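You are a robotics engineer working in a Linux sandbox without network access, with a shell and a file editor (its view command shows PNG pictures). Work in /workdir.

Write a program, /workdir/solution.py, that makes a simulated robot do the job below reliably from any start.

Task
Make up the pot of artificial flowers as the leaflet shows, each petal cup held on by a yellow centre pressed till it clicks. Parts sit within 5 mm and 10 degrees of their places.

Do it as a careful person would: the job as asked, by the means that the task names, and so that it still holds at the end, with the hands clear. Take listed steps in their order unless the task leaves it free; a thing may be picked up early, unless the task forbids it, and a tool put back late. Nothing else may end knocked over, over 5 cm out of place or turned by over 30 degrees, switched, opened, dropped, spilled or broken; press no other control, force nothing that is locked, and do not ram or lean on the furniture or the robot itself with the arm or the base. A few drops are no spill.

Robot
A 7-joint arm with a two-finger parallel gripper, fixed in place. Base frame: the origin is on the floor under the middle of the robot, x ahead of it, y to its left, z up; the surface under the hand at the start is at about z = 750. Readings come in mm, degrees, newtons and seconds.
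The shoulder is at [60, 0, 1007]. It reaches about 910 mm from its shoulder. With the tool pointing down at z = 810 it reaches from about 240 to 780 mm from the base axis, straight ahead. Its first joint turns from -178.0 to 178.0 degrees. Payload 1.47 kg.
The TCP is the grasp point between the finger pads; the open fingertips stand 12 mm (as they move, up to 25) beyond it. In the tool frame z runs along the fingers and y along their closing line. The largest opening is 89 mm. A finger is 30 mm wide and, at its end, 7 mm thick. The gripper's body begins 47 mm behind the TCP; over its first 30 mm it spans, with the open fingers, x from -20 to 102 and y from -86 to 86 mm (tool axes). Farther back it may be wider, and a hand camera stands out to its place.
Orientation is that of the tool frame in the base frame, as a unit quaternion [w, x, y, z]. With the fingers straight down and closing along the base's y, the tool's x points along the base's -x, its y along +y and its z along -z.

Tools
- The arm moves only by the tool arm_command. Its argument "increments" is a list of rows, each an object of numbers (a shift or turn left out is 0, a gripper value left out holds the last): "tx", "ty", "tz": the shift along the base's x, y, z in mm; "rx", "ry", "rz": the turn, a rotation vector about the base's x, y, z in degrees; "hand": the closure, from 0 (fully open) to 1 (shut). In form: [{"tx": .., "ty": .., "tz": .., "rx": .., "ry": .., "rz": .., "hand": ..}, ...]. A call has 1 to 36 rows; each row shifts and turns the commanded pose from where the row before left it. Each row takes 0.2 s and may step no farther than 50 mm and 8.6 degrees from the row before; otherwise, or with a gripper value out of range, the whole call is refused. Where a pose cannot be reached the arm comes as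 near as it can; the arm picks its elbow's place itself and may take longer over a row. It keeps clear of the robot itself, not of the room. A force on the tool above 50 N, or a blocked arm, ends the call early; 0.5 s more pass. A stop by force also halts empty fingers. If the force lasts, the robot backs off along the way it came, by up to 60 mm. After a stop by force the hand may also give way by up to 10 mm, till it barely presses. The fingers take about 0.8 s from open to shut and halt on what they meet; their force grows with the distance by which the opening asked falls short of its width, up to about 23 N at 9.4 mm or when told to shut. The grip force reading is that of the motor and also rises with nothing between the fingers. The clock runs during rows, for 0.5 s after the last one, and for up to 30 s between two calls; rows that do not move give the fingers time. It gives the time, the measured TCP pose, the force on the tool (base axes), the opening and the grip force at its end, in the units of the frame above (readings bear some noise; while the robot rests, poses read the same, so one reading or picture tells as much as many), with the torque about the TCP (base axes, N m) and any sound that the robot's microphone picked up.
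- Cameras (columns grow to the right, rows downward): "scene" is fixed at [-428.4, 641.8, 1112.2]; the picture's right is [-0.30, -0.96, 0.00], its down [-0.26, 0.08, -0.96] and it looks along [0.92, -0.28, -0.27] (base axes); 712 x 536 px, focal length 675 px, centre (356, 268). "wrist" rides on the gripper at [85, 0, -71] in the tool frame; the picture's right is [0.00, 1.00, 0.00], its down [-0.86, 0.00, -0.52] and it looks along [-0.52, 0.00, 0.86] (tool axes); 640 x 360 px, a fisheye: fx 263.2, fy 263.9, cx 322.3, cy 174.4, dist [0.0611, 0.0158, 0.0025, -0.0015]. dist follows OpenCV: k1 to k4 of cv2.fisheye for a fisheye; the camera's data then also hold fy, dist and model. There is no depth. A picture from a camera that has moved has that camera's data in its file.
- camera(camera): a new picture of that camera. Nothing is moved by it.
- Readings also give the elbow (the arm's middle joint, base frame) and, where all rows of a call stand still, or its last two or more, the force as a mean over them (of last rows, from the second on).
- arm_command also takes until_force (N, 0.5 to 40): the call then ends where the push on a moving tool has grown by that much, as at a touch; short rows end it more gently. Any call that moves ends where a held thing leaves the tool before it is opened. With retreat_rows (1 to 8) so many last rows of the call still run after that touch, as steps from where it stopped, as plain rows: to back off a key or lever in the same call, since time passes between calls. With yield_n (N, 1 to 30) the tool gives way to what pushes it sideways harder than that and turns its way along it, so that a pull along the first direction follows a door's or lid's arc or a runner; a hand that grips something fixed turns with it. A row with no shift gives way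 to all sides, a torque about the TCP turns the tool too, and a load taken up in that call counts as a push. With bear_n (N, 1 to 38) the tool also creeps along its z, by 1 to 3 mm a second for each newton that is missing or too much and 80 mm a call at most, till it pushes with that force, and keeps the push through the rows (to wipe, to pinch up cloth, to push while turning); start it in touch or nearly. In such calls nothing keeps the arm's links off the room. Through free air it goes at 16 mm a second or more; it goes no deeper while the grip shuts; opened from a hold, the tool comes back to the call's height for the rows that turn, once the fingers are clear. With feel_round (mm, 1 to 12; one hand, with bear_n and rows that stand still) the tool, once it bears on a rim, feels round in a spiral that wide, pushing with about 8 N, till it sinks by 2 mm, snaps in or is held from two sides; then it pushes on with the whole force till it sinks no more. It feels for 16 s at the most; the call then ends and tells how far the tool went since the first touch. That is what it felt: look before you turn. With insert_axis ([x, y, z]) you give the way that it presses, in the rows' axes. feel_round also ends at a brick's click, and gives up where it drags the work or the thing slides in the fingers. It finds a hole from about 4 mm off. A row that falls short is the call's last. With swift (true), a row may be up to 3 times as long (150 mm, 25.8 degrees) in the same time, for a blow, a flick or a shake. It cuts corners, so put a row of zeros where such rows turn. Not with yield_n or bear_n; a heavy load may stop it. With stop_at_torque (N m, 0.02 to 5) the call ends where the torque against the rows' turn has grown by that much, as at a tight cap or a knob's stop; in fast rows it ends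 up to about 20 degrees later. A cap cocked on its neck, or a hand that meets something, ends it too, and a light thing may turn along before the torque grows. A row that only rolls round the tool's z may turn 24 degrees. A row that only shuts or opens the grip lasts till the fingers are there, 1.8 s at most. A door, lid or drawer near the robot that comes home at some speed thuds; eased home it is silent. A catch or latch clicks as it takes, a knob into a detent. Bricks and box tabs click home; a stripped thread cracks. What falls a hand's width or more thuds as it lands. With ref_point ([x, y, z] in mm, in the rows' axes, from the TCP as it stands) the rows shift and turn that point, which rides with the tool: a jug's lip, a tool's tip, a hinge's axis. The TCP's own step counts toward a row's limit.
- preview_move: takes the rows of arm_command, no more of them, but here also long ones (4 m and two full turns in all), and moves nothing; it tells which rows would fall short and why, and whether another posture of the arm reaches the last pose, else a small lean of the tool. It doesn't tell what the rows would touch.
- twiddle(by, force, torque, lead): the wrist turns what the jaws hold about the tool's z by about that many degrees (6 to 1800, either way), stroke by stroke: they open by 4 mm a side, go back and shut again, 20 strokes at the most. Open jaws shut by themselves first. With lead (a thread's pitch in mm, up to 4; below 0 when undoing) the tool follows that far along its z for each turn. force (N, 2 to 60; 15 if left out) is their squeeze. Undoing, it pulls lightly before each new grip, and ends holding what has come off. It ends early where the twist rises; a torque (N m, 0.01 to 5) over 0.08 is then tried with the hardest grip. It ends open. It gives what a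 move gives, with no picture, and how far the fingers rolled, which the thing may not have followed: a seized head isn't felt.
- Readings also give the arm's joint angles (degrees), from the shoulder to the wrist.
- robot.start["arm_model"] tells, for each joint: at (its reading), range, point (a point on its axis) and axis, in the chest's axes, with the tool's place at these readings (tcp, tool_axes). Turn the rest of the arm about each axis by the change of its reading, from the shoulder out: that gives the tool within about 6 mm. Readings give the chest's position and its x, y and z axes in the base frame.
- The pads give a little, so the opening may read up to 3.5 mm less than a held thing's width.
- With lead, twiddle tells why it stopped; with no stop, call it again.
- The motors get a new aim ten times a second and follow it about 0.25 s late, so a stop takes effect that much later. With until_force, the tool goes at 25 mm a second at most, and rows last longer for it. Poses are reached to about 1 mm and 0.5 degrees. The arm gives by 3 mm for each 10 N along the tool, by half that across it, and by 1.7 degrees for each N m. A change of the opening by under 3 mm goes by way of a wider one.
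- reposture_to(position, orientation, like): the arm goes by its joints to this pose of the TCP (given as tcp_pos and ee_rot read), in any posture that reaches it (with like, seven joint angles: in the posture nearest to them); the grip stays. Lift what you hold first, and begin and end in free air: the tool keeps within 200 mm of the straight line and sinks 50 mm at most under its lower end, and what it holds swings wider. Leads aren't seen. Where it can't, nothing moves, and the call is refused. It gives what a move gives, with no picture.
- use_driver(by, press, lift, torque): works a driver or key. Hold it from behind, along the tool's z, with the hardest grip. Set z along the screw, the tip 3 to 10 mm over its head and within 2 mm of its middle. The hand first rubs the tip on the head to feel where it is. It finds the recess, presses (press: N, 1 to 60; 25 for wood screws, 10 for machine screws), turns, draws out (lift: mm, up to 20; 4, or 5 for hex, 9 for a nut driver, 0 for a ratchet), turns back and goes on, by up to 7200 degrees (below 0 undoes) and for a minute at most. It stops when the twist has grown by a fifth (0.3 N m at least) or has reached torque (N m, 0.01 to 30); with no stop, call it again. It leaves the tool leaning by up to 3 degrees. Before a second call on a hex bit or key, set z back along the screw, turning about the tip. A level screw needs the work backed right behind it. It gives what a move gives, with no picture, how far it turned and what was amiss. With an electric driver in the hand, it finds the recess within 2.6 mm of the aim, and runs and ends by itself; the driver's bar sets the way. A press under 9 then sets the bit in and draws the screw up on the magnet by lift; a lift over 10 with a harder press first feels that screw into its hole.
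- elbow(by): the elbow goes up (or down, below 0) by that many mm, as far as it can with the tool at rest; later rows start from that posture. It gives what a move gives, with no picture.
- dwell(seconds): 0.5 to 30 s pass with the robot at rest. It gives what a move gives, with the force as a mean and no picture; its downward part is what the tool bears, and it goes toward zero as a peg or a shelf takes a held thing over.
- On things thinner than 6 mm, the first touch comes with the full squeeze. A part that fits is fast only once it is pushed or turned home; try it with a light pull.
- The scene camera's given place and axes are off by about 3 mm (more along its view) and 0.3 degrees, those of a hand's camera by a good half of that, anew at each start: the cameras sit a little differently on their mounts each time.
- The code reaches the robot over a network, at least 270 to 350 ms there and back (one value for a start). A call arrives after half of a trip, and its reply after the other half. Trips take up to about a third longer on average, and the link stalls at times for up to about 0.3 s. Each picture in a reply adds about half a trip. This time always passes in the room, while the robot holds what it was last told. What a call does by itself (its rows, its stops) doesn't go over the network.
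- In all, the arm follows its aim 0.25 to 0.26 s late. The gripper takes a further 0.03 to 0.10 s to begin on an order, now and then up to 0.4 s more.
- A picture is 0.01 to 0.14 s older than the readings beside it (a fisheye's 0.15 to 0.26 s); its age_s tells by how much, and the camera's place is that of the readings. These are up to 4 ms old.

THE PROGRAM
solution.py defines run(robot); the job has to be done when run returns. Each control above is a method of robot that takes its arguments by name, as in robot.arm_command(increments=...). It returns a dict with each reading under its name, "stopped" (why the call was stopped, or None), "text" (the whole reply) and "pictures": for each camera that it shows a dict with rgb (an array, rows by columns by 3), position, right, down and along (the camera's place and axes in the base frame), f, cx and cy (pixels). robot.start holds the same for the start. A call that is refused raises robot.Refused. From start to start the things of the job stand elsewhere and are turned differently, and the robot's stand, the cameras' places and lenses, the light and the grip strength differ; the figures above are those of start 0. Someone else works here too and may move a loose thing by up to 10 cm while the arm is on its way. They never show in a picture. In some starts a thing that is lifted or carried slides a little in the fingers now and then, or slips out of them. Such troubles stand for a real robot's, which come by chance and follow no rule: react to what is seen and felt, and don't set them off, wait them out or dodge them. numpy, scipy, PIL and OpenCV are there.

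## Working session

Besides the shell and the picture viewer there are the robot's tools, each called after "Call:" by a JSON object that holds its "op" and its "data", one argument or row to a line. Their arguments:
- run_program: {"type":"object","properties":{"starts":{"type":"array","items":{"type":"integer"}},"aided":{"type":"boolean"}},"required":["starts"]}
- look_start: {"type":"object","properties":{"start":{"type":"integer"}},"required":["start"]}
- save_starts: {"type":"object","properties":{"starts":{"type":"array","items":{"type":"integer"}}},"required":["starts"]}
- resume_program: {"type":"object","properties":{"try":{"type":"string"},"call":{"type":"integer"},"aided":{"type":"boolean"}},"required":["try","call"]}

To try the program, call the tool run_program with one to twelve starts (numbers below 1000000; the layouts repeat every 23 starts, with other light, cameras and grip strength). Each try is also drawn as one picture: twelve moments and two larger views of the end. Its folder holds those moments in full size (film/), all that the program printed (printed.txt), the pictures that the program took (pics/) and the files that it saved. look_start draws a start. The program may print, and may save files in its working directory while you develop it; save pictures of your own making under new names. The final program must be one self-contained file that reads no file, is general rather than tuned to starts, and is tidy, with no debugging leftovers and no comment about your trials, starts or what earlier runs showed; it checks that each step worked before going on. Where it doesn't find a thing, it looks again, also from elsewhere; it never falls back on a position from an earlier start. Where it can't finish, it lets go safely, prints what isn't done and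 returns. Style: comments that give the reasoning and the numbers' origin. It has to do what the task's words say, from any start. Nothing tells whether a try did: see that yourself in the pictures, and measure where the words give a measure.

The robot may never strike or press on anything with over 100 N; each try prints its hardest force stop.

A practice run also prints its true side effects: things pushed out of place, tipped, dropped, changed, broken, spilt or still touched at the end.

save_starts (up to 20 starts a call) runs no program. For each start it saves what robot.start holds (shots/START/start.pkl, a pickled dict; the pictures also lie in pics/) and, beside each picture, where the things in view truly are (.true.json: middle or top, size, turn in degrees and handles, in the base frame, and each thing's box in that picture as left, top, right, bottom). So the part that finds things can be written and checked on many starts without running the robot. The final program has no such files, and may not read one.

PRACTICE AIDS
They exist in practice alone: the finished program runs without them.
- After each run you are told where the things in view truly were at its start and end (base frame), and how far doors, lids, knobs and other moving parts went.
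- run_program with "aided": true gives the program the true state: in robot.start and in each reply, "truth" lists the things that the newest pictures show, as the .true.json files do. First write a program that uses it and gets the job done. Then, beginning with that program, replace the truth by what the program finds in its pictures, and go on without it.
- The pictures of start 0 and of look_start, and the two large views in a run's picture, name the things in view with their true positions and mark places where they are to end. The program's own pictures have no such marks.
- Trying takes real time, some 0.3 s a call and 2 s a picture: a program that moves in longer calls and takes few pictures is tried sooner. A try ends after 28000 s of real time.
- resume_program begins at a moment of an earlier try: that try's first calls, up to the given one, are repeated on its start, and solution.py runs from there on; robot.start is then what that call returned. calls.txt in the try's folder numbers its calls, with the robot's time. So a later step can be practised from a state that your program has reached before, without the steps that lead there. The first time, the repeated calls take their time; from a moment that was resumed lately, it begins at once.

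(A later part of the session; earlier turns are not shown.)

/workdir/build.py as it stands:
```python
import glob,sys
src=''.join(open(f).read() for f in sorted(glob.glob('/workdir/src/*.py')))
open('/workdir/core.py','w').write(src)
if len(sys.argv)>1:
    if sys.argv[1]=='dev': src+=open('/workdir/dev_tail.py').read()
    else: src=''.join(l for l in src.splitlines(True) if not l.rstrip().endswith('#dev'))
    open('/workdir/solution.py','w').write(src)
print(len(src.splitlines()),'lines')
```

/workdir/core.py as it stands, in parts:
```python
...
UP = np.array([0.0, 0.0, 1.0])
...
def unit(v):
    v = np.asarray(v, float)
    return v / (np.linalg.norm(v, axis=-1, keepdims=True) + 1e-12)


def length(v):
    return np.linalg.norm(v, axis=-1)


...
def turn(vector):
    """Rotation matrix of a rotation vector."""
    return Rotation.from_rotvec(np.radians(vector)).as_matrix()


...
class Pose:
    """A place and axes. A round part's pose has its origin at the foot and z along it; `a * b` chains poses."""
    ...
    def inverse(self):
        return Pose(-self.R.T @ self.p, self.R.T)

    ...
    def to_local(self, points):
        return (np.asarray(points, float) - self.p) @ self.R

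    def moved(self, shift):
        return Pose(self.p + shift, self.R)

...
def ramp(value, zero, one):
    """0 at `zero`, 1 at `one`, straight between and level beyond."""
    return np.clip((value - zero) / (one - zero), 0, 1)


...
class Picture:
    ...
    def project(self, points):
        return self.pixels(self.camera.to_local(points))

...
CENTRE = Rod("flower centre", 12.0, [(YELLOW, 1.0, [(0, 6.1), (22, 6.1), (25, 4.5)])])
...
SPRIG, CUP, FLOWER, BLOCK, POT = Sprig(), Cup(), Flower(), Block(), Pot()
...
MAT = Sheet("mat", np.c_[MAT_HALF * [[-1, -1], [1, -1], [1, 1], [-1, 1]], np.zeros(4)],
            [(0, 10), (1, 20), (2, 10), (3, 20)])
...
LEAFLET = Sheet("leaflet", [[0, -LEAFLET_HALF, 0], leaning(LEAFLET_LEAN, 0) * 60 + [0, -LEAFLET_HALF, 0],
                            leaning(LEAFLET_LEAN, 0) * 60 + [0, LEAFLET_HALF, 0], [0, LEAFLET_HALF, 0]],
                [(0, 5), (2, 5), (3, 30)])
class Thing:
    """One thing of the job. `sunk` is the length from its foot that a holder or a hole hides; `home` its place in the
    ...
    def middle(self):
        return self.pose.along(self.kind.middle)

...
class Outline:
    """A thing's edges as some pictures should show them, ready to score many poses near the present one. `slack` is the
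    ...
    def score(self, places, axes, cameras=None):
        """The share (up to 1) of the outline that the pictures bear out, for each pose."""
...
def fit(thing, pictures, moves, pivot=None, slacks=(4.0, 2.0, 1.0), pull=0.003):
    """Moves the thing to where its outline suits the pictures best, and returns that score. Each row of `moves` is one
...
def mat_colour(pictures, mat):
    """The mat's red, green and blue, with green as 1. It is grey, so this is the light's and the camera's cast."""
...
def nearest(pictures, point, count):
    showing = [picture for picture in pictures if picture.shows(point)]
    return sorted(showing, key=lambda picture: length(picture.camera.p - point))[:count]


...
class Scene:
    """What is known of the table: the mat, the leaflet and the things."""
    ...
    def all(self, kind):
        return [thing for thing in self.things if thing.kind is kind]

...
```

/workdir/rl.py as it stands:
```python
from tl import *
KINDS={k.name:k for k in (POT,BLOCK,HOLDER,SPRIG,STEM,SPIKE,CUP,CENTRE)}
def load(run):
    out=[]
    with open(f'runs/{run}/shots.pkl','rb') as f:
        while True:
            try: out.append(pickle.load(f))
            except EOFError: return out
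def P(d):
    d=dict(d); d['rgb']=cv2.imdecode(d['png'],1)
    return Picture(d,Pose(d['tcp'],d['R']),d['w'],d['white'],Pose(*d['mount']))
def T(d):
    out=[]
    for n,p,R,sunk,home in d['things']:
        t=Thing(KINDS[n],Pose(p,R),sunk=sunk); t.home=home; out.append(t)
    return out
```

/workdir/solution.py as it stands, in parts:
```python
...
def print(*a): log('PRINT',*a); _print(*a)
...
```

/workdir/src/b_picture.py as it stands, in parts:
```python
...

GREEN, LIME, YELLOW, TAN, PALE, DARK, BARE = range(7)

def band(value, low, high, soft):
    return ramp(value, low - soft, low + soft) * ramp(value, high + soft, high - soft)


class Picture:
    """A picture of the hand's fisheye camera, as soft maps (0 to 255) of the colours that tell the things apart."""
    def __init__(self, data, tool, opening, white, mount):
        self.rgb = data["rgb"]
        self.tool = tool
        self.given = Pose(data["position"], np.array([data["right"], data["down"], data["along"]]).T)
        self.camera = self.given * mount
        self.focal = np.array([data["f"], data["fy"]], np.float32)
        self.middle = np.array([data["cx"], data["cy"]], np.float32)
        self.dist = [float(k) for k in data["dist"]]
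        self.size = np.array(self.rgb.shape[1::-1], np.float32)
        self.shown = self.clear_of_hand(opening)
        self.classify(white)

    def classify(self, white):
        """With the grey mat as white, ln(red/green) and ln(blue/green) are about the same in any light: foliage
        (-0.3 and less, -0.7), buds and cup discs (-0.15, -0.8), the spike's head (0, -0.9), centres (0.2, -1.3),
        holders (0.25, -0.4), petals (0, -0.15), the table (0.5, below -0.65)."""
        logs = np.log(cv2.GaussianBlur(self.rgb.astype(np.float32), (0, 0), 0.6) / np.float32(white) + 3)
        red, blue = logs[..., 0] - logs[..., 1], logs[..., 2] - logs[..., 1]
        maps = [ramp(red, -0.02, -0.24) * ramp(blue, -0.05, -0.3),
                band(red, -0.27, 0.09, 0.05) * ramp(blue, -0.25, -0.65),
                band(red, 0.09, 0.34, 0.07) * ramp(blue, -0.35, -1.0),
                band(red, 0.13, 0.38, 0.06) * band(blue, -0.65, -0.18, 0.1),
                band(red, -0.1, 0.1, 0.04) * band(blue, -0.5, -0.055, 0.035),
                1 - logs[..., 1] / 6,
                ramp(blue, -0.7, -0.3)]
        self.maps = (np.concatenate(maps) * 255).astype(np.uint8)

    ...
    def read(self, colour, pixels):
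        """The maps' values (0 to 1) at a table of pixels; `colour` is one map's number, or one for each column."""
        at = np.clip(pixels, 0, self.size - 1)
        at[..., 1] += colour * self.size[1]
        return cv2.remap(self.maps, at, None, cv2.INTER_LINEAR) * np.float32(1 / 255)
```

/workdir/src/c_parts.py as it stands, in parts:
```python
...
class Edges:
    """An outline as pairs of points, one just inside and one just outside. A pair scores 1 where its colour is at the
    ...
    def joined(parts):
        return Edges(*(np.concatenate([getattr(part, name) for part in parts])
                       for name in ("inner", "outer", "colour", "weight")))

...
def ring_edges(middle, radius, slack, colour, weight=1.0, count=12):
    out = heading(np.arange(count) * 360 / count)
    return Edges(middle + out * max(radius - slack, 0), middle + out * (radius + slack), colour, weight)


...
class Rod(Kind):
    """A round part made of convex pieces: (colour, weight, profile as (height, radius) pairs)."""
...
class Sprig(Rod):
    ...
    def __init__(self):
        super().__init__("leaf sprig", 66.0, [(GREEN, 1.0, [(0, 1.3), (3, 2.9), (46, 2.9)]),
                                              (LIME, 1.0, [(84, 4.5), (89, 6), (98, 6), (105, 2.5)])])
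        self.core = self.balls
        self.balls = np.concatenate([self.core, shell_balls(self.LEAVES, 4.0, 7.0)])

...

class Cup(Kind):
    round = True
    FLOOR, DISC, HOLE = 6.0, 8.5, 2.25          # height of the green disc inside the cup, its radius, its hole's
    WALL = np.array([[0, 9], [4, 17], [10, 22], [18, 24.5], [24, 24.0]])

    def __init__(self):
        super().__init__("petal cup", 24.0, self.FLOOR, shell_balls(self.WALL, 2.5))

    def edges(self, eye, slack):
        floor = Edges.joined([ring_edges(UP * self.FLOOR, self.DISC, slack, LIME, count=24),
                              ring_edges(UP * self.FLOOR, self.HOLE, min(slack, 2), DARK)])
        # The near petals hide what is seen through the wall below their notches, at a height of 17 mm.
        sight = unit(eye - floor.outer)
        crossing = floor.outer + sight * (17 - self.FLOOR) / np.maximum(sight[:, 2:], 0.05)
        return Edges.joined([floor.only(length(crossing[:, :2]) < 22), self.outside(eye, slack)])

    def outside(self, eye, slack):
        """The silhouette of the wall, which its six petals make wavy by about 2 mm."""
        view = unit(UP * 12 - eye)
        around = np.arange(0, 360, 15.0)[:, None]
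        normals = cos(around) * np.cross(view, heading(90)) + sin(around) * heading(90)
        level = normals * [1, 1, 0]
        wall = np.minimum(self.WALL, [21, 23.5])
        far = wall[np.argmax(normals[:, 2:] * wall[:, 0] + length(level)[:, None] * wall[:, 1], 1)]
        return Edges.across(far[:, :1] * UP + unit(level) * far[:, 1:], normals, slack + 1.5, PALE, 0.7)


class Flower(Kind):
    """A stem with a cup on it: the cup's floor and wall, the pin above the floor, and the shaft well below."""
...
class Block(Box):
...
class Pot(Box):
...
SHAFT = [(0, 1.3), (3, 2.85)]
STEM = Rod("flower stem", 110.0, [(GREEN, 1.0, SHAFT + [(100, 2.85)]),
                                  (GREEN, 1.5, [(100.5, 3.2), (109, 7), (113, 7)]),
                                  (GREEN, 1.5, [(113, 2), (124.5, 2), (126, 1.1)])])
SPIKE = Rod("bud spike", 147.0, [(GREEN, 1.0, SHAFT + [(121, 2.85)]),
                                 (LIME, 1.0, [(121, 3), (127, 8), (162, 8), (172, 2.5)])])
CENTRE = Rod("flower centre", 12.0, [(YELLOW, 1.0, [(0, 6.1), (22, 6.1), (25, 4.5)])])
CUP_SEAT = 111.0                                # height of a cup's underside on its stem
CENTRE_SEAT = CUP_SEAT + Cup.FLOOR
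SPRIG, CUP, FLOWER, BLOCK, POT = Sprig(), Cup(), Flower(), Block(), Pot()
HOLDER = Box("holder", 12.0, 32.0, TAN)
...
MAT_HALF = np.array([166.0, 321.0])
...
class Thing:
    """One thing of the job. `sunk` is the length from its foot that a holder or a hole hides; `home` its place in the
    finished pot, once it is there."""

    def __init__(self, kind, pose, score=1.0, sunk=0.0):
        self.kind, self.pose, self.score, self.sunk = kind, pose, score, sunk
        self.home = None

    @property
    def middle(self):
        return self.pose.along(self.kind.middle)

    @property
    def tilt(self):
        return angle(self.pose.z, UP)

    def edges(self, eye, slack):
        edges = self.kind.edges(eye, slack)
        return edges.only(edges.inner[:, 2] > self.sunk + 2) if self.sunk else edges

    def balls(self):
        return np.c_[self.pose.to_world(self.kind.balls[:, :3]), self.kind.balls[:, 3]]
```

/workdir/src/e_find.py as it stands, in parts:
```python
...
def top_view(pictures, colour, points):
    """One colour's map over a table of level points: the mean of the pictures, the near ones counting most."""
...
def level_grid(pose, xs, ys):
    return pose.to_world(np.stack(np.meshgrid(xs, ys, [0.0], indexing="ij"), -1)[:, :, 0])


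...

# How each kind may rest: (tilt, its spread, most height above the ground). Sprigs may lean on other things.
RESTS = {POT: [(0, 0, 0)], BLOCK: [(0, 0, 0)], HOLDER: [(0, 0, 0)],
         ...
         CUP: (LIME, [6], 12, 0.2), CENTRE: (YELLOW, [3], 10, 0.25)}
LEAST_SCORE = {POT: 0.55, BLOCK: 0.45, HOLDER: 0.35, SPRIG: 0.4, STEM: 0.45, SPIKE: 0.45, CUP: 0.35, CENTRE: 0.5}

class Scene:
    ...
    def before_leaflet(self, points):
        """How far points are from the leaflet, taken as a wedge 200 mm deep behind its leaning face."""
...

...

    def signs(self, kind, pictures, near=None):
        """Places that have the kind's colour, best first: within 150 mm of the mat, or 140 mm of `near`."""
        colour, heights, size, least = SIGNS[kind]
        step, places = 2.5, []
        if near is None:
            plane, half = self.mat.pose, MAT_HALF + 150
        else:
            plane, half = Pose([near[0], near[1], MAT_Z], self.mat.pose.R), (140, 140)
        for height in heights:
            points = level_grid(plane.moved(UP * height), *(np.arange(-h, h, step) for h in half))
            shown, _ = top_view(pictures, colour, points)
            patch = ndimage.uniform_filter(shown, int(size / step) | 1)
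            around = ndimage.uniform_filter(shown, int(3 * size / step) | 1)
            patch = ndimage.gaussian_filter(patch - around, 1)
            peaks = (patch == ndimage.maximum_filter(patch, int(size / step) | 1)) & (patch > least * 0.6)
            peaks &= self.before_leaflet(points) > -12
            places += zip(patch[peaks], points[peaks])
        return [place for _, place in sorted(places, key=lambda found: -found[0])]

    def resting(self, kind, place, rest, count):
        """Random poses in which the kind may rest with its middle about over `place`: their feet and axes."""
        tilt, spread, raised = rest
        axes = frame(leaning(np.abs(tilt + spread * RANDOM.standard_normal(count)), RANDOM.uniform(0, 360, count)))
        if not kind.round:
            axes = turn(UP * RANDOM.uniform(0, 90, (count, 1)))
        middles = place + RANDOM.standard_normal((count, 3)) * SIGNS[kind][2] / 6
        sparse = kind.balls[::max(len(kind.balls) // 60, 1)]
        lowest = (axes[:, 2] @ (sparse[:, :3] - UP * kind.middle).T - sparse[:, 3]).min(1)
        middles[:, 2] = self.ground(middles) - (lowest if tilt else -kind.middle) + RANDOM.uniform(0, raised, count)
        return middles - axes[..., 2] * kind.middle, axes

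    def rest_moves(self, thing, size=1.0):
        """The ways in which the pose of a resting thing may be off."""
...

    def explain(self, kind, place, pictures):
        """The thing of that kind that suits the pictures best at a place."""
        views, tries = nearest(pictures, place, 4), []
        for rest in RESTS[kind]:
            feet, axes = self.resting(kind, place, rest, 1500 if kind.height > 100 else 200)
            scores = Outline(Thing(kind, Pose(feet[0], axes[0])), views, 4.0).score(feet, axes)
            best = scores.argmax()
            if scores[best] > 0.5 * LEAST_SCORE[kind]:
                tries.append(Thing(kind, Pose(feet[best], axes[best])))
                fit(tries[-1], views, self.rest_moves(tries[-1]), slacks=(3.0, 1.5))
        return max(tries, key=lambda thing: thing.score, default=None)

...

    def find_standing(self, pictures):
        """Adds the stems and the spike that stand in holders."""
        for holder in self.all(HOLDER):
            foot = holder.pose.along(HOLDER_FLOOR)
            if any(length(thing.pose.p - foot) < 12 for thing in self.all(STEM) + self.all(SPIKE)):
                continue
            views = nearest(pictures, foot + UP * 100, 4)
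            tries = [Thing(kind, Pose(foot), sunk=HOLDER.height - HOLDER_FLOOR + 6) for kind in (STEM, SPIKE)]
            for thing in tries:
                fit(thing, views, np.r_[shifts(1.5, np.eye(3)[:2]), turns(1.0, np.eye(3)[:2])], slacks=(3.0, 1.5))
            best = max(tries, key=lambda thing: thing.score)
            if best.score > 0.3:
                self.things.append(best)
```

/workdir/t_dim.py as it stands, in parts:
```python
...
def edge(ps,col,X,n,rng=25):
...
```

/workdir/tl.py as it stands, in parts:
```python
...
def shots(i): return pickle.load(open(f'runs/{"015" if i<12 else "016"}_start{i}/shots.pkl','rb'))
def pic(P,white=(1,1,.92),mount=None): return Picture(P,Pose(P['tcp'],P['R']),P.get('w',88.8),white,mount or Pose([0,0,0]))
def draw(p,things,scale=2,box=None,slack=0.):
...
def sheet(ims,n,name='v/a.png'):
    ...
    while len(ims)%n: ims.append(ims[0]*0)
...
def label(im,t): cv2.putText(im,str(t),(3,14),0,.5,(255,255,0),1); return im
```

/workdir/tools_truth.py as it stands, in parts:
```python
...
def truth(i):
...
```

View /workdir/v/a.png

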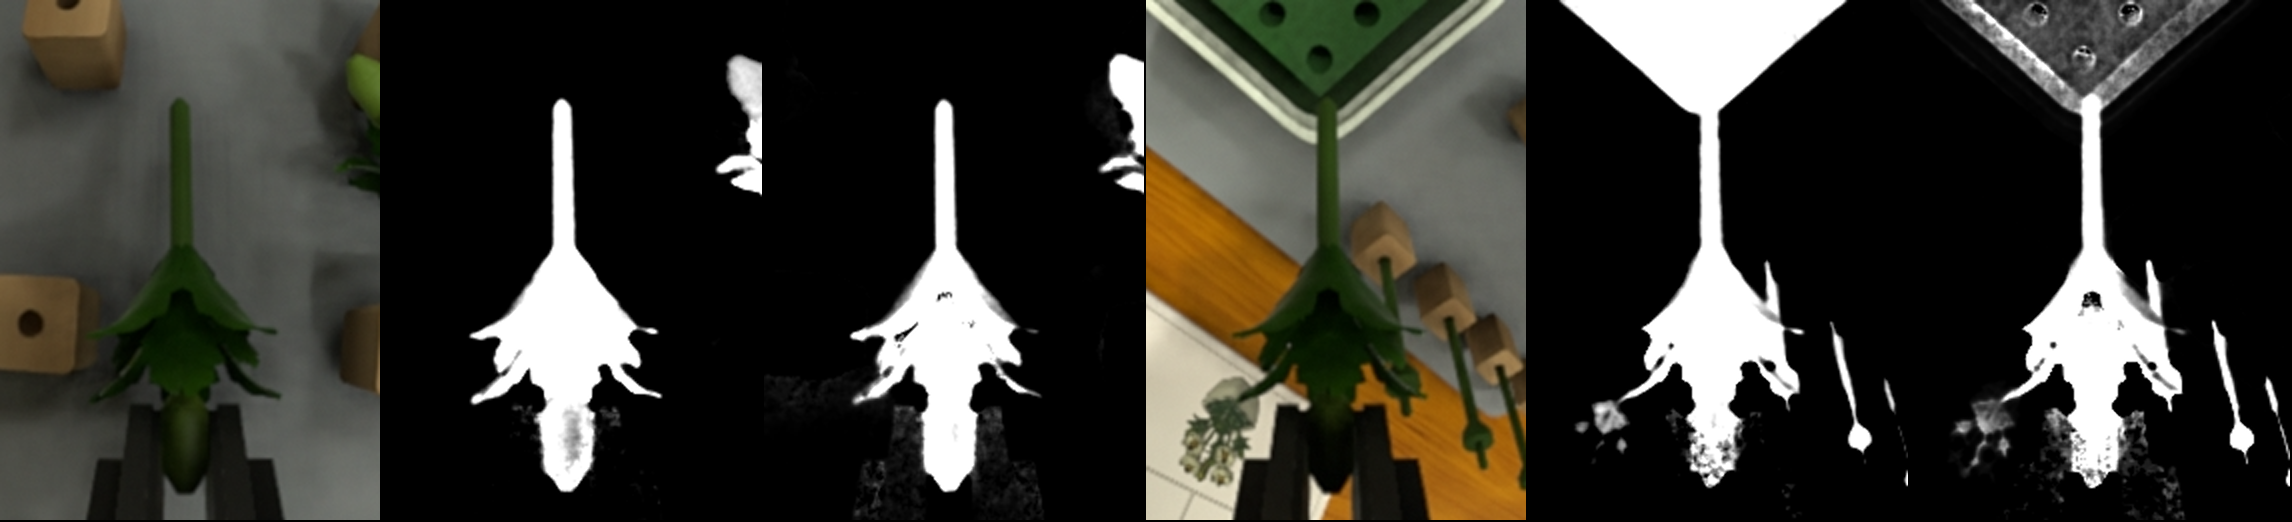

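```bash
cd /workdir && cat t_find.py; ls v/*.pkl; python - <<'EOF'
from rl import *
ims=[]
for i in (6,8,17,18,22):
    S=shots(i); 
    sc=pickle.load(open(f'v/scene{i}.pkl','rb'))
    print(type(sc))
    break
EOF
cat runs/017_start3/solution.py | head -40; cat runs/019_start3/solution.py | head -60
```

```text
from tl import *
import sys
WANT=[(POT,1),(BLOCK,1),(HOLDER,9),(SPRIG,4),(CUP,4),(CENTRE,4)]
def survey(i):
    S=shots(i); mat=find_mat([pic(S[0])]); m0=mat.score; w=mat_colour([pic(S[0])],mat)
    ps=[pic(s,w) for s in S]; fit(mat,ps,level_moves(3,.7)); sc=Scene(mat); sc.find_leaflet(ps)
    for k,n in WANT: sc.find(k,ps,n)
    sc.find_standing(ps); sc.m0=m0
    return sc,ps
NAMES={POT:'square pot',BLOCK:'stem block',SPRIG:'leaf sprig',CUP:'petal cup',CENTRE:'flower centre',STEM:'flower stem',SPIKE:'bud spike'}
if __name__=='__main__':
  for i in map(int,sys.argv[1:]):
    t0=time.process_time(); sc,ps=survey(i); T=truth(i)
    lf=sc.mat.pose.inverse()*sc.leaflet.pose
    s='%d %.0fs mat %.2f/%.2f lf %.2f (%d,%d,%d) H%d:%.2f'%(i,time.process_time()-t0,sc.m0,sc.mat.score,sc.leaflet.score,*lf.p[:2],lf.yaw,len(sc.all(HOLDER)),min(h.score for h in sc.all(HOLDER)))
    for k,n in NAMES.items():
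        s+=' |'+k.name.split()[-1][:3]
        for th in sc.all(k):
            c=th.pose.along(k.height/2); t=min([t for t in T if t['name']==n],key=lambda t:length(c-t['centre'])); d=length(c-t['centre'])
            s+=' %d'%(th.score*100)
            if k is CENTRE: s+='L' if th.tilt>45 else ''
            if k is not CENTRE or d<20:
                if d>3: s+='(d%d)'%d
                if abs(th.tilt-t['tilt'])>6: s+='(t%d/%d)'%(th.tilt,t['tilt'])
    print(s,flush=True)
    pickle.dump([(t.kind.name,t.pose.p,t.pose.R,t.score,t.sunk) for t in [sc.mat,sc.leaflet]+sc.things],open(f'v/scene{i}.pkl','wb'))
v/scene0.pkl
v/scene1.pkl
v/scene12.pkl
v/scene13.pkl
v/scene14.pkl
v/scene15.pkl
v/scene16.pkl
v/scene17.pkl
v/scene18.pkl
v/scene19.pkl
v/scene2.pkl
v/scene20.pkl
v/scene21.pkl
v/scene22.pkl
v/scene3.pkl
v/scene4.pkl
v/scene5.pkl
v/scene6.pkl
v/scene7.pkl
v/scene8.pkl
<class 'list'>
import sys; sys.path.insert(0,'/workdir')
from lib1 import *
from tools_truth import truth
import os
def run(robot):
    a=A(robot); os.chdir(os.getcwd())
    cwd=os.getcwd(); os.chdir('/workdir'); T=truth(3); os.chdir(cwd)
    def look(target,dist,yaw,pitch):
        R=frame(-UP*np.cos(np.radians(pitch+31.1))+hd(yaw)*np.sin(np.radians(pitch+31.1)),hd(yaw)+UP*.5) 
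        return np.array(target,float)-R@CAMAX*dist-R@CAM,R
    def side(target,dist,yaw,pitch):
        # camera on the far side of the tool, looking back
        R=frame(-UP*np.cos(np.radians(pitch-31.1))-hd(yaw)*np.sin(np.radians(pitch-31.1)),hd(yaw))
        return np.array(target,float)-R@CAMAX*dist-R@CAM,R
    a.go([a.p[0],a.p[1],1120]); a.rep(*look([500,0,800],330,0,-7))
    def at(p,R):
        a.go([a.p[0],a.p[1],max(a.p[2],1010)]); a.go([p[0],p[1],max(p[2],1010)],R); a.go(p,R,still=3); a.log(); a.shot()
    def tilt(c,yaw,t):
        R=frame(-UP*np.cos(np.radians(t))+hd(yaw)*np.sin(np.radians(t)),hd(yaw)*np.cos(np.radians(t))+UP*np.sin(np.radians(t)))
        return np.array(c,float)-R@CAM,R
    # stem from the side, camera 55 mm away
    at(*tilt([592+62,151-10,930],0,-25))
    at(*tilt([592,151-70,915],-90,-20))
    # spike
    at(*tilt([580,-129+70,960],90,-25))
    # centre near (709,-224)
    at(*tilt([413+62,-251,855],0,-8))
    # cup near (340,-188)
    at(*tilt([340,-188+110,855],90,-15))
    # pot
    at(*tilt([541,41,965],25,31))
import sys; sys.path.insert(0,'/workdir')
from lib1 import *
def run(robot):
    a=A(robot)
    a.go([a.p[0],a.p[1],1120]); R=frame(-UP,hd(10)); a.rep([480,50,1100],R); a.go([480,50,980],still=2)
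    L=[]
    for ax in range(3):
        for st,n in ((.4,10),(-.4,16),(.4,6)):
            for k in range(n):
                a.go(a.cp+np.eye(3)[ax]*st); L.append([*a.cp,*a.p,*a.q])
    np.save('stairs.npy',L)
    rng=np.random.default_rng(0)
    for k in range(8):
        goal=np.array([480,50,980])+rng.normal(size=3)*[40,40,10]
        a.go(goal,still=1); out=[]
        for i in range(6):
            e=goal-a.p; out.append('%.1f'%np.linalg.norm(e)); a.go(a.cp+e)
        print(' '.join(out),(a.cp-goal).round(1))
```

```bash
cd /workdir && python - <<'EOF'
import re
def sub(f,a,b,n=1):
    s=open(f).read(); assert a in s,(f,a); open(f,'w').write(s.replace(a,b) if n==0 else s.replace(a,b,n))
sub('src/b_picture.py','GREEN, LIME, YELLOW, TAN, PALE, DARK, BARE = range(7)','GREEN, OLIVE, LIME, YELLOW, TAN, PALE, DARK, BARE = range(8)')
sub('src/b_picture.py','''        self.given = Pose(data["position"], np.array([data["right"], data["down"], data["along"]]).T)
        self.camera = self.given * mount
''','''        self.camera = tool * mount
''')
sub('src/b_picture.py','''                band(red, -0.27, 0.09, 0.05)''','''                ramp(red, 0.02, -0.2) * ramp(blue - red, -0.12, -0.42),
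                band(red, -0.27, 0.09, 0.05)''')
sub('src/c_parts.py','[(GREEN, 1.0, [(0, 1.3), (3, 2.9), (46, 2.9)]),','[(OLIVE, 1.0, [(0, 1.3), (3, 2.9), (46, 2.9)]),')
s=open('src/c_parts.py').read()
a=s.index('STEM = Rod('); b=s.index('CENTRE = Rod(')
s=s[:a]+s[a:b].replace('GREEN','OLIVE')+s[b:]
open('src/c_parts.py','w').write(s)
sub('tl.py',"def pic(P,white=(1,1,.92),mount=None): return Picture(P,Pose(P['tcp'],P['R']),P.get('w',88.8),white,mount or Pose([0,0,0]))",
"def given(P): return Pose(P['tcp'],P['R']).inverse()*Pose(P['position'],np.array([P['right'],P['down'],P['along']]).T)\ndef pic(P,white=(1,1,.92),mount=None): return Picture(P,Pose(P['tcp'],P['R']),P.get('w',88.8),white,given(P)*(mount or Pose([0,0,0])))")
sub('rl.py',"d['white'],Pose(*d['mount']))","d['white'],Pose(*d['mount']) if length(d['mount'][0])>20 else Pose([85,0,-71.5],turn([-24.42,-24.42,87.6]))*Pose([-.44,-1.86,-.66],turn([-.27,.25,.17])))")
EOF
python build.py; (python t_find.py 0 1 2 3 4 5 6 7 8 9 10 11 > v/f1.txt &  python t_find.py 12 13 14 15 16 17 18 19 20 21 22 > v/f2.txt; wait); cat v/f1.txt v/f2.txt
```

```text
1589 lines
0 6s mat 0.84/0.85 lf 0.91 (234,60,0) H9:0.58 |pot 97(d3) |blo 89(d3) |spr 87(d3) 80(d4) 79(d3) 74(d4) |cup 73(d3) 73(d3) 72 71(d3) |cen 93(d3) 92 91 89 |ste 61(d3) 52 63 40(d4) |spi 72
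1 5s mat 0.93/0.86 lf 0.92 (229,97,-5) H9:0.66 |pot 96 |blo 96 |spr 83(d3) 79(d3) 77 72(d16)(t45/55) |cup 74 72(d3) 69(d3) 66(d4)(t15/0) |cen 97 97 95 86 |ste 69 64 56 67 |spi 74
2 6s mat 0.95/0.78 lf 0.79 (239,-61,1) H9:0.68 |pot 94(d3) |blo 94(d3) |spr 82(d4) 82(d5) 79(d4) 79(d4) |cup 75(d3)(t8/0) 60(d5) 58(d3) |cen 97 95 89(d3) 83 |ste 59 59(d3) 68(d3) 57(d4) |spi 71
3 6s mat 0.84/0.83 lf 0.93 (225,23,-4) H9:0.53 |pot 98 |blo 94 |spr 86 86 84 67 |cup 75 69 67 65(t9/0) |cen 97 97 96 95 |ste 71 71 81 67 |spi 78
4 5s mat 0.82/0.83 lf 0.94 (237,-8,4) H9:0.60 |pot 98 |blo 94 |spr 82 78 76(d3) 67(d10) |cup 71(d3) 69(d3)(t8/2) 62(d3) 55(d3) |cen 97 95 95 94(d3) |ste 62 52 65 43 |spi 75
5 5s mat 0.81/0.73 lf 0.87 (228,-57,-1) H9:0.57 |pot 99 |blo 96(d3) |spr 90(d3) 84(d4) 78(d3) 56(d4)(t116/128) |cup 76(d4) 75 75(d3)(t7/0) 70(d3) |cen 96 95(d3) 93 93 |ste 69(d3) 63(d3) 74(d3) 53(d3) |spi 77
6 5s mat 0.85/0.81 lf 0.92 (235,-7,-4) H9:0.59 |pot 95 |blo 90 |spr 82 81 76(d5) 72 |cup 73 70 69(t14/0) 46(d3)(t17/24) |cen 97L 95 93 92 |ste 60 54 69 41(d3) |spi 64
7 5s mat 0.90/0.88 lf 0.79 (249,39,-1) H9:0.73 |pot 98 |blo 91 |spr 79 72 71 68 |cup 72 72 69 68 |cen 96 96 96 94 |ste 64 67(d3) 78 52(d3) |spi 75
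8 5s mat 0.92/0.92 lf 0.88 (202,-52,0) H9:0.55 |pot 98 |blo 95 |spr 89 87 83 79 |cup 74 70 58 54(t9/0) |cen 98 96 95 92L |ste 74 64 62 49 |spi 78
9 4s mat 0.79/0.82 lf 0.93 (231,-75,6) H9:0.59 |pot 96 |blo 92 |spr 59(d15)(t92/76) 58 58(d4)(t60/67) 56 |cup 71 61(t11/0) 57 55(d3)(t12/19) |cen 93 93(d3) 88 85 |ste 58 57 50 39(d3) |spi 56
10 5s mat 0.81/0.78 lf 0.92 (244,69,0) H9:0.57 |pot 91 |blo 94 |spr 75 70(d3) 65(d7) 59 |cup 71 71 65 54(d3)(t13/27) |cen 94 93 92 91 |ste 63 45 66 33 |spi 67
11 5s mat 0.89/0.85 lf 0.94 (217,-8,-1) H9:0.52 |pot 96 |blo 96 |spr 95 92 86 71 |cup 71(d4)(t11/0) 66(d4)(t8/18) 66(d3) 50(d4) |cen 98 97 96 92 |ste 73 81(d3) 55 40 |spi 65
12 6s mat 0.87/0.80 lf 0.85 (207,19,-6) H9:0.56 |pot 99 |blo 96 |spr 90 88 86 84 |cup 76 75(d3)(t9/0) 71 59(d3) |cen 97 93 92 91 |ste 75 80 66 52(d3) |spi 73
13 6s mat 0.87/0.83 lf 0.93 (243,-29,4) H9:0.52 |pot 96 |blo 96 |spr 88 84 76(d3) 61(d3) |cup 77 72 71(d3)(t9/0) 69(t7/1) |cen 97 96 93 91 |ste 80 61 80 52 |spi 78
14 6s mat 0.90/0.69 lf 0.86 (224,-69,9) H9:0.61 |pot 94(d4) |blo 93(d3) |spr 87(d4) 84(d4) 81 78(d4) |cup 71(d5) 66(d4) 66(d5)(t12/0) 57(d4)(t7/17) |cen 97 95 94 72(d4) |ste 75(d3) 76(d3) 81(d4) 58(d4) |spi 75(d3)
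15 6s mat 0.83/0.77 lf 0.92 (240,31,-11) H9:0.68 |pot 93 |blo 94 |spr 74 68 63 61 |cup 73 71 63(d3)(t7/0) 58(d3) |cen 97 94(d3) 93 93 |ste 72 69 75 53 |spi 73
16 6s mat 0.95/0.89 lf 0.83 (236,44,-4) H9:0.48 |pot 98(d3) |blo 96 |spr 88 84 83 82 |cup 75 74 67(d3) 56 |cen 98 97 94 91 |ste 68 80 80 52 |spi 77
17 5s mat 0.87/0.84 lf 0.94 (226,21,-8) H9:0.57 |pot 99 |blo 96 |spr 92 89 85(d3) 77 |cup 74 73(t10/0) 57 54 |cen 99 97 96 90L |ste 68 77 84 56(d3) |spi 72
18 6s mat 0.92/0.88 lf 0.91 (213,-47,1) H9:0.54 |pot 98 |blo 96 |spr 91 89 87 66 |cup 75 74 74 73(t9/0) |cen 98 95L 95 91 |ste 71 64 78 51 |spi 78
19 5s mat 0.87/0.81 lf 0.92 (254,-35,8) H9:0.57 |pot 97 |blo 95 |spr 90 85 84 71 |cup 74(t10/4) 71 69(d3)(t6/0) 59 |cen 96 95(d3) 90 90 |ste 70 56 70 36 |spi 76
20 5s mat 0.78/0.62 lf 0.88 (211,30,1) H9:0.46 |pot 97(d3) |blo 94(d4) |spr 84(d5) 79(d6) 78(d6) 73 |cup 75(d4) 74(d5) 65(d3) 57(d3) |cen 96(d3) 95 94 93 |ste 63 49 59 44 |spi 75(d3)
21 5s mat 0.83/0.79 lf 0.84 (245,56,0) H9:0.61 |pot 95 |blo 96 |spr 77(d3) 74 69 58(d9)(t118/128) |cup 74 73 63 54 |cen 88 88(d3) 88 87 |ste 62 66 73(d3) 67 |spi 64
22 4s mat 0.96/0.81 lf 0.90 (208,-54,-2) H9:0.72 |pot 94 |blo 92 |spr 86 70(d5) 70(d3) 67(d3) |cup 69(d3) 68 63(d3) 59(d3) |cen 93 90 87 79L |ste 55 57 55 54 |spi 67
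```

```bash
cd /workdir && cat >> rl.py <<'EOF'
def scene(i):
    L=pickle.load(open(f'v/scene{i}.pkl','rb'))
    K=dict(KINDS,mat=MAT,leaflet=LEAFLET)
    th=[Thing(K[n],Pose(p,R),s,sunk) for n,p,R,s,sunk in L]
    sc=Scene(th[0]); sc.leaflet=th[1]; sc.things=th[2:]; return sc
EOF
python - <<'EOF'
from rl import *
ims=[]
for i in (6,8,17,18,22):
    sc=scene(i); ps=[pic(s) for s in shots(i)]
    t=[t for t in sc.all(CENTRE) if t.tilt>45][0]
    for p in nearest(ps,t.middle,2): ims.append(label(draw(p,[],5,(t.middle,30)),'%d %s'%(i,t.middle.round())))
for i,k in ((1,3),(4,3),(5,3),(9,0),(21,3)):
    sc=scene(i); ps=[pic(s) for s in shots(i)]
    t=sc.all(SPRIG)[k]
    for p in nearest(ps,t.middle,2): ims.append(label(draw(p,[t],3,(t.middle,50)),'%d %s'%(i,t.middle.round())))
for i in (2,6,10,11,14):
    sc=scene(i); ps=[pic(s) for s in shots(i)]
    t=max([t for t in truth(i) if t['name']=='petal cup'],key=lambda t:t['tilt']); c=np.array(t['centre'])
    ims.append(label(draw(nearest(ps,c,1)[0],sc.all(CUP),4,(c,37)),'%d %s %d'%(i,c.round(),t['tilt'])))
sheet(ims,5)
EOF
```

```text
(no output)
```

View /workdir/v/a.png

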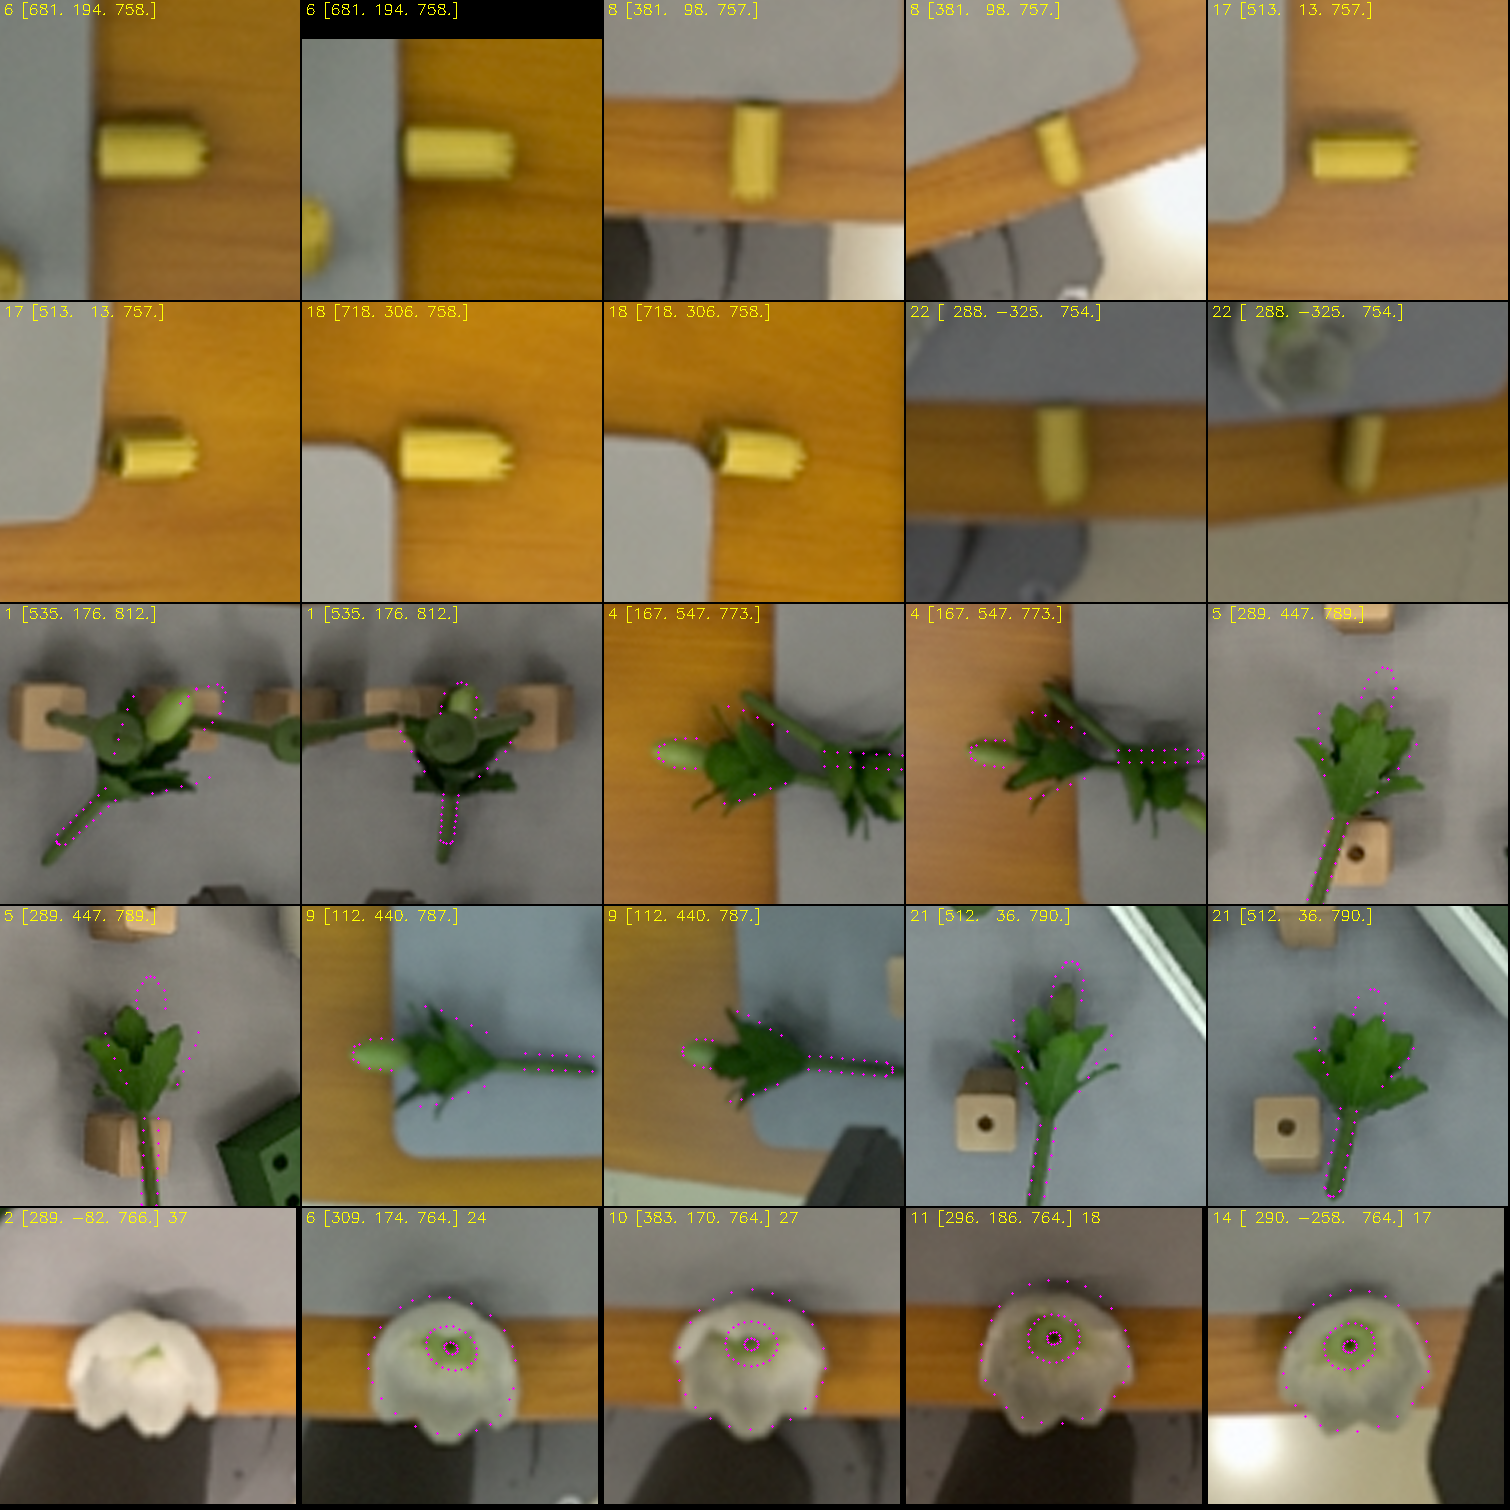

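```bash
cd /workdir && cat > ed.py <<'EOF'
def sub(f,a,b):
    f='src/'+f if not f.endswith('_tail.py') else f
    s=open(f).read(); assert s.count(a)==1,(f,s.count(a),a); open(f,'w').write(s.replace(a,b))
def between(f,a,b,new):
    f='src/'+f; s=open(f).read(); i=s.index(a); j=s.index(b,i) if b else len(s); open(f,'w').write(s[:i]+new+s[j:])
EOF
python - <<'EOF'
from ed import *
sub('c_parts.py','''class Cup(Kind):''','''class Centre(Rod):
    def __init__(self):
        super().__init__("flower centre", 12.0, [(YELLOW, 1.0, [(0, 6.1), (22, 6.1), (25, 4.5)])])

    def edges(self, eye, slack):
        """From below its socket shows too, which tells the foot from the head."""
        outline = super().edges(eye, slack)
        socket = ring_edges(0 * UP, 2.2, min(slack, 1.5), DARK)
        return Edges.joined([outline, socket]) if unit(eye)[2] < -0.5 else outline


class Cup(Kind):''')
sub('c_parts.py','''CENTRE = Rod("flower centre", 12.0, [(YELLOW, 1.0, [(0, 6.1), (22, 6.1), (25, 4.5)])])
''','')
sub('c_parts.py','SPRIG, CUP, FLOWER, BLOCK, POT = Sprig(), Cup(), Flower(), Block(), Pot()','SPRIG, CUP, CENTRE, FLOWER, BLOCK, POT = Sprig(), Cup(), Centre(), Flower(), Block(), Pot()')
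sub('c_parts.py','''finished pot, once it is there."""''','''finished pot, once it is there; `views` the pictures that show it where it is now."""''')
sub('c_parts.py','''        self.home = None
''','''        self.home, self.views = None, []
''')
between('e_find.py','# How each kind may rest','LEAST_SCORE','''# How each kind may rest: (tilt, its spread, most height above the ground), the usual way first. Parts may lean on
# other things or hang over the mat's edge.
RESTS = {POT: [(0, 0, 0)], BLOCK: [(0, 0, 0)], HOLDER: [(0, 0, 0)],
         SPRIG: [(78, 5, 0), (75, 15, 12), (115, 15, 8)],
         STEM: [(88, 2, 0), (85, 18, 15)], SPIKE: [(88, 2, 0), (85, 15, 15)],
         CUP: [(0, 0, 0), (30, 12, 2)], CENTRE: [(0, 0, 0), (90, 0, 0)]}
# What shows of it from above: (colour, height above the mat, size of the patch, how much it stands out at the least).
SIGNS = {POT: [(GREEN, 60, 60, 0.3)], BLOCK: [(GREEN, 34, 44, 0.35)], HOLDER: [(TAN, 28, 16, 0.27)],
         SPRIG: [(GREEN, 18, 22, 0.2)], STEM: [(GREEN, 3, 10, 0.2)], SPIKE: [(LIME, 4, 14, 0.24)],
         CUP: [(LIME, 6, 12, 0.12), (PALE, 8, 36, 0.25)], CENTRE: [(YELLOW, 3, 10, 0.15)]}
''')
between('e_find.py','    def signs(','    def resting(','''    def signs(self, kind, pictures):
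        """Places within 200 mm of the mat that have the kind's colour and no known thing, best first."""
        step, places = 2.5, []
        for colour, height, size, least in SIGNS[kind]:
            points = level_grid(self.mat.pose.moved(UP * height), *(np.arange(-h, h, step) for h in MAT_HALF + 200))
            shown, _ = top_view(pictures, colour, points)
            patch = ndimage.uniform_filter(shown, int(size / step) | 1)
            around = ndimage.uniform_filter(shown, int(3 * size / step) | 1)
            patch = ndimage.gaussian_filter(patch - around, 1)
            peaks = (patch == ndimage.maximum_filter(patch, int(size / step) | 1)) & (patch > least)
            peaks &= self.before_leaflet(points) > -12
            places += zip(patch[peaks], points[peaks])
        return [place for _, place in sorted(places, key=lambda found: -found[0]) if not self.taken(kind, place)]

''')
sub('e_find.py','SIGNS[kind][2] / 6','SIGNS[kind][0][2] / 6')
between('e_find.py','    def explain(','    def find_standing(','''    def explain(self, kind, place, views):
        """The thing of that kind that suits the views best at a place: many poses are tried, the best are fitted."""
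        tries = []
        for rest in RESTS[kind]:
            feet, axes = self.resting(kind, place, rest, 1500 if kind.height > 100 else 200)
            scores = Outline(Thing(kind, Pose(feet[0], axes[0])), views, 4.0).score(feet, axes)
            for best in np.argsort(-scores)[:2 if kind.height > 100 else 1]:
                if scores[best] > 0.5 * LEAST_SCORE[kind]:
                    tries.append(Thing(kind, Pose(feet[best], axes[best])))
                    tries[-1].views = list(views)
                    fit(tries[-1], views, self.rest_moves(tries[-1]), slacks=(3.0, 2.0, 1.5))
        return max(tries, key=lambda thing: thing.score, default=None)

    def taken(self, kind, place):
        """Whether a known thing accounts for what shows at a place."""
        for thing in self.things:
            local = thing.pose.to_local(place)
            if thing.kind in (POT, BLOCK) and np.abs(local[:2]).max() < thing.kind.half:
                return True
            if thing.kind is kind and length(thing.middle - place) < (28 if kind is CUP else 11):
                return True
            if thing.kind is SPRIG and kind is not SPRIG and kind.round and length(thing.middle - place) < 25:
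                return True
        return False

    def find(self, kind, pictures, count):
        """Adds up to `count` things of a kind that are not known yet."""
        places = self.signs(kind, pictures)[:2 * count + 6]
        tries = [self.explain(kind, place, nearest(pictures, place, 4)) for place in places]
        for thing in sorted(filter(None, tries), key=lambda thing: -thing.score):
            if count and thing.score > LEAST_SCORE[kind] and not self.taken(kind, thing.middle):
                self.things.append(thing)
                count -= 1

''')
sub('e_find.py','''            if best.score > 0.3:
''','''            if best.score > 0.3:
                best.views = views
''')
EOF
python build.py; (python t_find.py 0 1 2 3 4 5 6 7 8 9 10 11 > v/f1.txt &  python t_find.py 12 13 14 15 16 17 18 19 20 21 22 > v/f2.txt; wait); cat v/f1.txt v/f2.txt | sed 's/mat.*|spr/ |spr/; s/|ste.*//'
```

```text
1598 lines
0 8s  |spr 87(d3) 80(d4) 79(d3) 74(d4) |cup 73(d3)(t6/0) 73(d3) 72 71(d3) |cen 94(d3) 92 91 89 
1 7s  |spr 91(d5) 84(d3) 79 77 |cup 74 72(d3) 69 67(d4)(t13/0) |cen 97 97(d3) 95 87 
2 7s  |spr 82(d4) 82(d4) 80(d3) 79(d4) |cup 74(d3)(t6/0) 61(d5) 58(d3) |cen 97 95 90(d3) 84 
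3 7s  |spr 87 86 85 68(d3) |cup 75 70 67(t7/0) 65(t14/0) |cen 97 97 96 95 
4 7s  |spr 82 78 76(d3) 67(d10) |cup 71(d3) 69(d3) 62(d3) 55(d3) |cen 97 95 95 94(d3) 
5 7s  |spr 90(d3) 84(d4) 84(d3) 78(d4) |cup 76(d4) 75 75(d3)(t11/0) 70(d3) |cen 97 95(d3) 93 93 
6 7s  |spr 83 81 77(d5) 72 |cup 73 71 69(t15/0) 50(d4) |cen 96L 96 93 93 
7 7s  |spr 79 74 71 68 |cup 72 72 70 68(t6/0) |cen 96 96 96 94 
8 7s  |spr 89 88 83 79 |cup 74 70 58(d3) 54(d3)(t8/0) |cen 97 96 95 92L 
9 7s  |spr 63(d25)(t104/76) 59 58(d4)(t60/67) 56 |cup 71 66(t7/0) 59(d4) 57 |cen 93 93(d3) 88 85 
10 7s  |spr 76 71 65(d7) 59 |cup 71 71 65 55(d4)(t13/27) |cen 95 94 92 92 
11 8s  |spr 95 92 85 71 |cup 70(d4)(t11/0) 69(d4) 66(d3) 50(d4) |cen 98 97 97 92 
12 7s  |spr 91 88 86 86 |cup 76(t7/0) 75(d3)(t9/0) 71(t6/0) 59(d4) |cen 97 93 92 91 
13 8s  |spr 88 84 75(d3) 72 |cup 77 77(d3)(t6/0) 72(t10/0) 69(t7/1) |cen 97 97 93 92 
14 7s  |spr 87(d3) 84(d4) 81 79(d4) |cup 72(d5) 66(d5)(t11/0) 66(d4) 57(d4)(t7/17) |cen 97 96 95 72(d4) 
15 7s  |spr 74 68 63 61 |cup 73 71 63(d3)(t7/0) 58(d3)(t6/0) |cen 97 95(d3) 94 93 
16 7s  |spr 88 84 83 83 |cup 75 74 69(d3) 56 |cen 98 98 95 91 
17 6s  |spr 92 89 85(d3) 78 |cup 73 73(t8/0) 57 54 |cen 99 97 97 90L 
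18 7s  |spr 91 90 87 68 |cup 76(t6/0) 75 74 74 |cen 98 96L 95 91 
19 7s  |spr 90 85 85(d3) 72 |cup 74(t11/4) 71 70(d3)(t9/0) 59 |cen 97 95(d3) 90 90 
20 7s  |spr 85(d6) 79(d6) 79(d6) 74(d4) |cup 75(d4) 74(d5) 65(d3) 57(d3) |cen 97(d3) 96 94 93 
21 7s  |spr 77(d3) 75 69 67(d4) |cup 74(d3)(t8/0) 73 63 55 |cen 89 88 88 88(d3) 
22 7s  |spr 87 71(d4) 70(d3) 67(d3) |cup 69 68(d3) 63(d3) 59(d3) |cen 93 90 87 79L 
```

```bash
cd /workdir && python - <<'EOF'
from rl import *
ims=[]
for i,kind,k in ((9,SPRIG,0),(15,SPRIG,3),(10,SPRIG,3),(2,CUP,None),(6,CUP,3)):
    S=shots(i); sc=scene(i); w=mat_colour([pic(S[0])],sc.mat); ps=[pic(s,w) for s in S]
    c=sc.all(kind)[k].middle if k is not None else np.array([289,-82,766.])
    p=nearest(ps,c,1)[0]; u,v=p.project(c).astype(int)
    print(i,w)
    box=(slice(max(v-60,0),v+60),slice(max(u-70,0),u+70))
    for m in [p.rgb]+[np.dstack([p.maps[360*j:360*j+360]]*3) for j in (GREEN,OLIVE,LIME,PALE)]:
        ims.append(cv2.resize(m[box],None,fx=2.4,fy=2.4,interpolation=cv2.INTER_CUBIC))
sheet(ims,5)
EOF
```

```text
9 [0.83414634 1.         1.02298851]
15 [0.95475113 1.         0.96825397]
10 [1.03508772 1.         0.90338164]
2 [1.08080808 1.         0.92673993]
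6 [0.95375723 1.         0.92727273]
```

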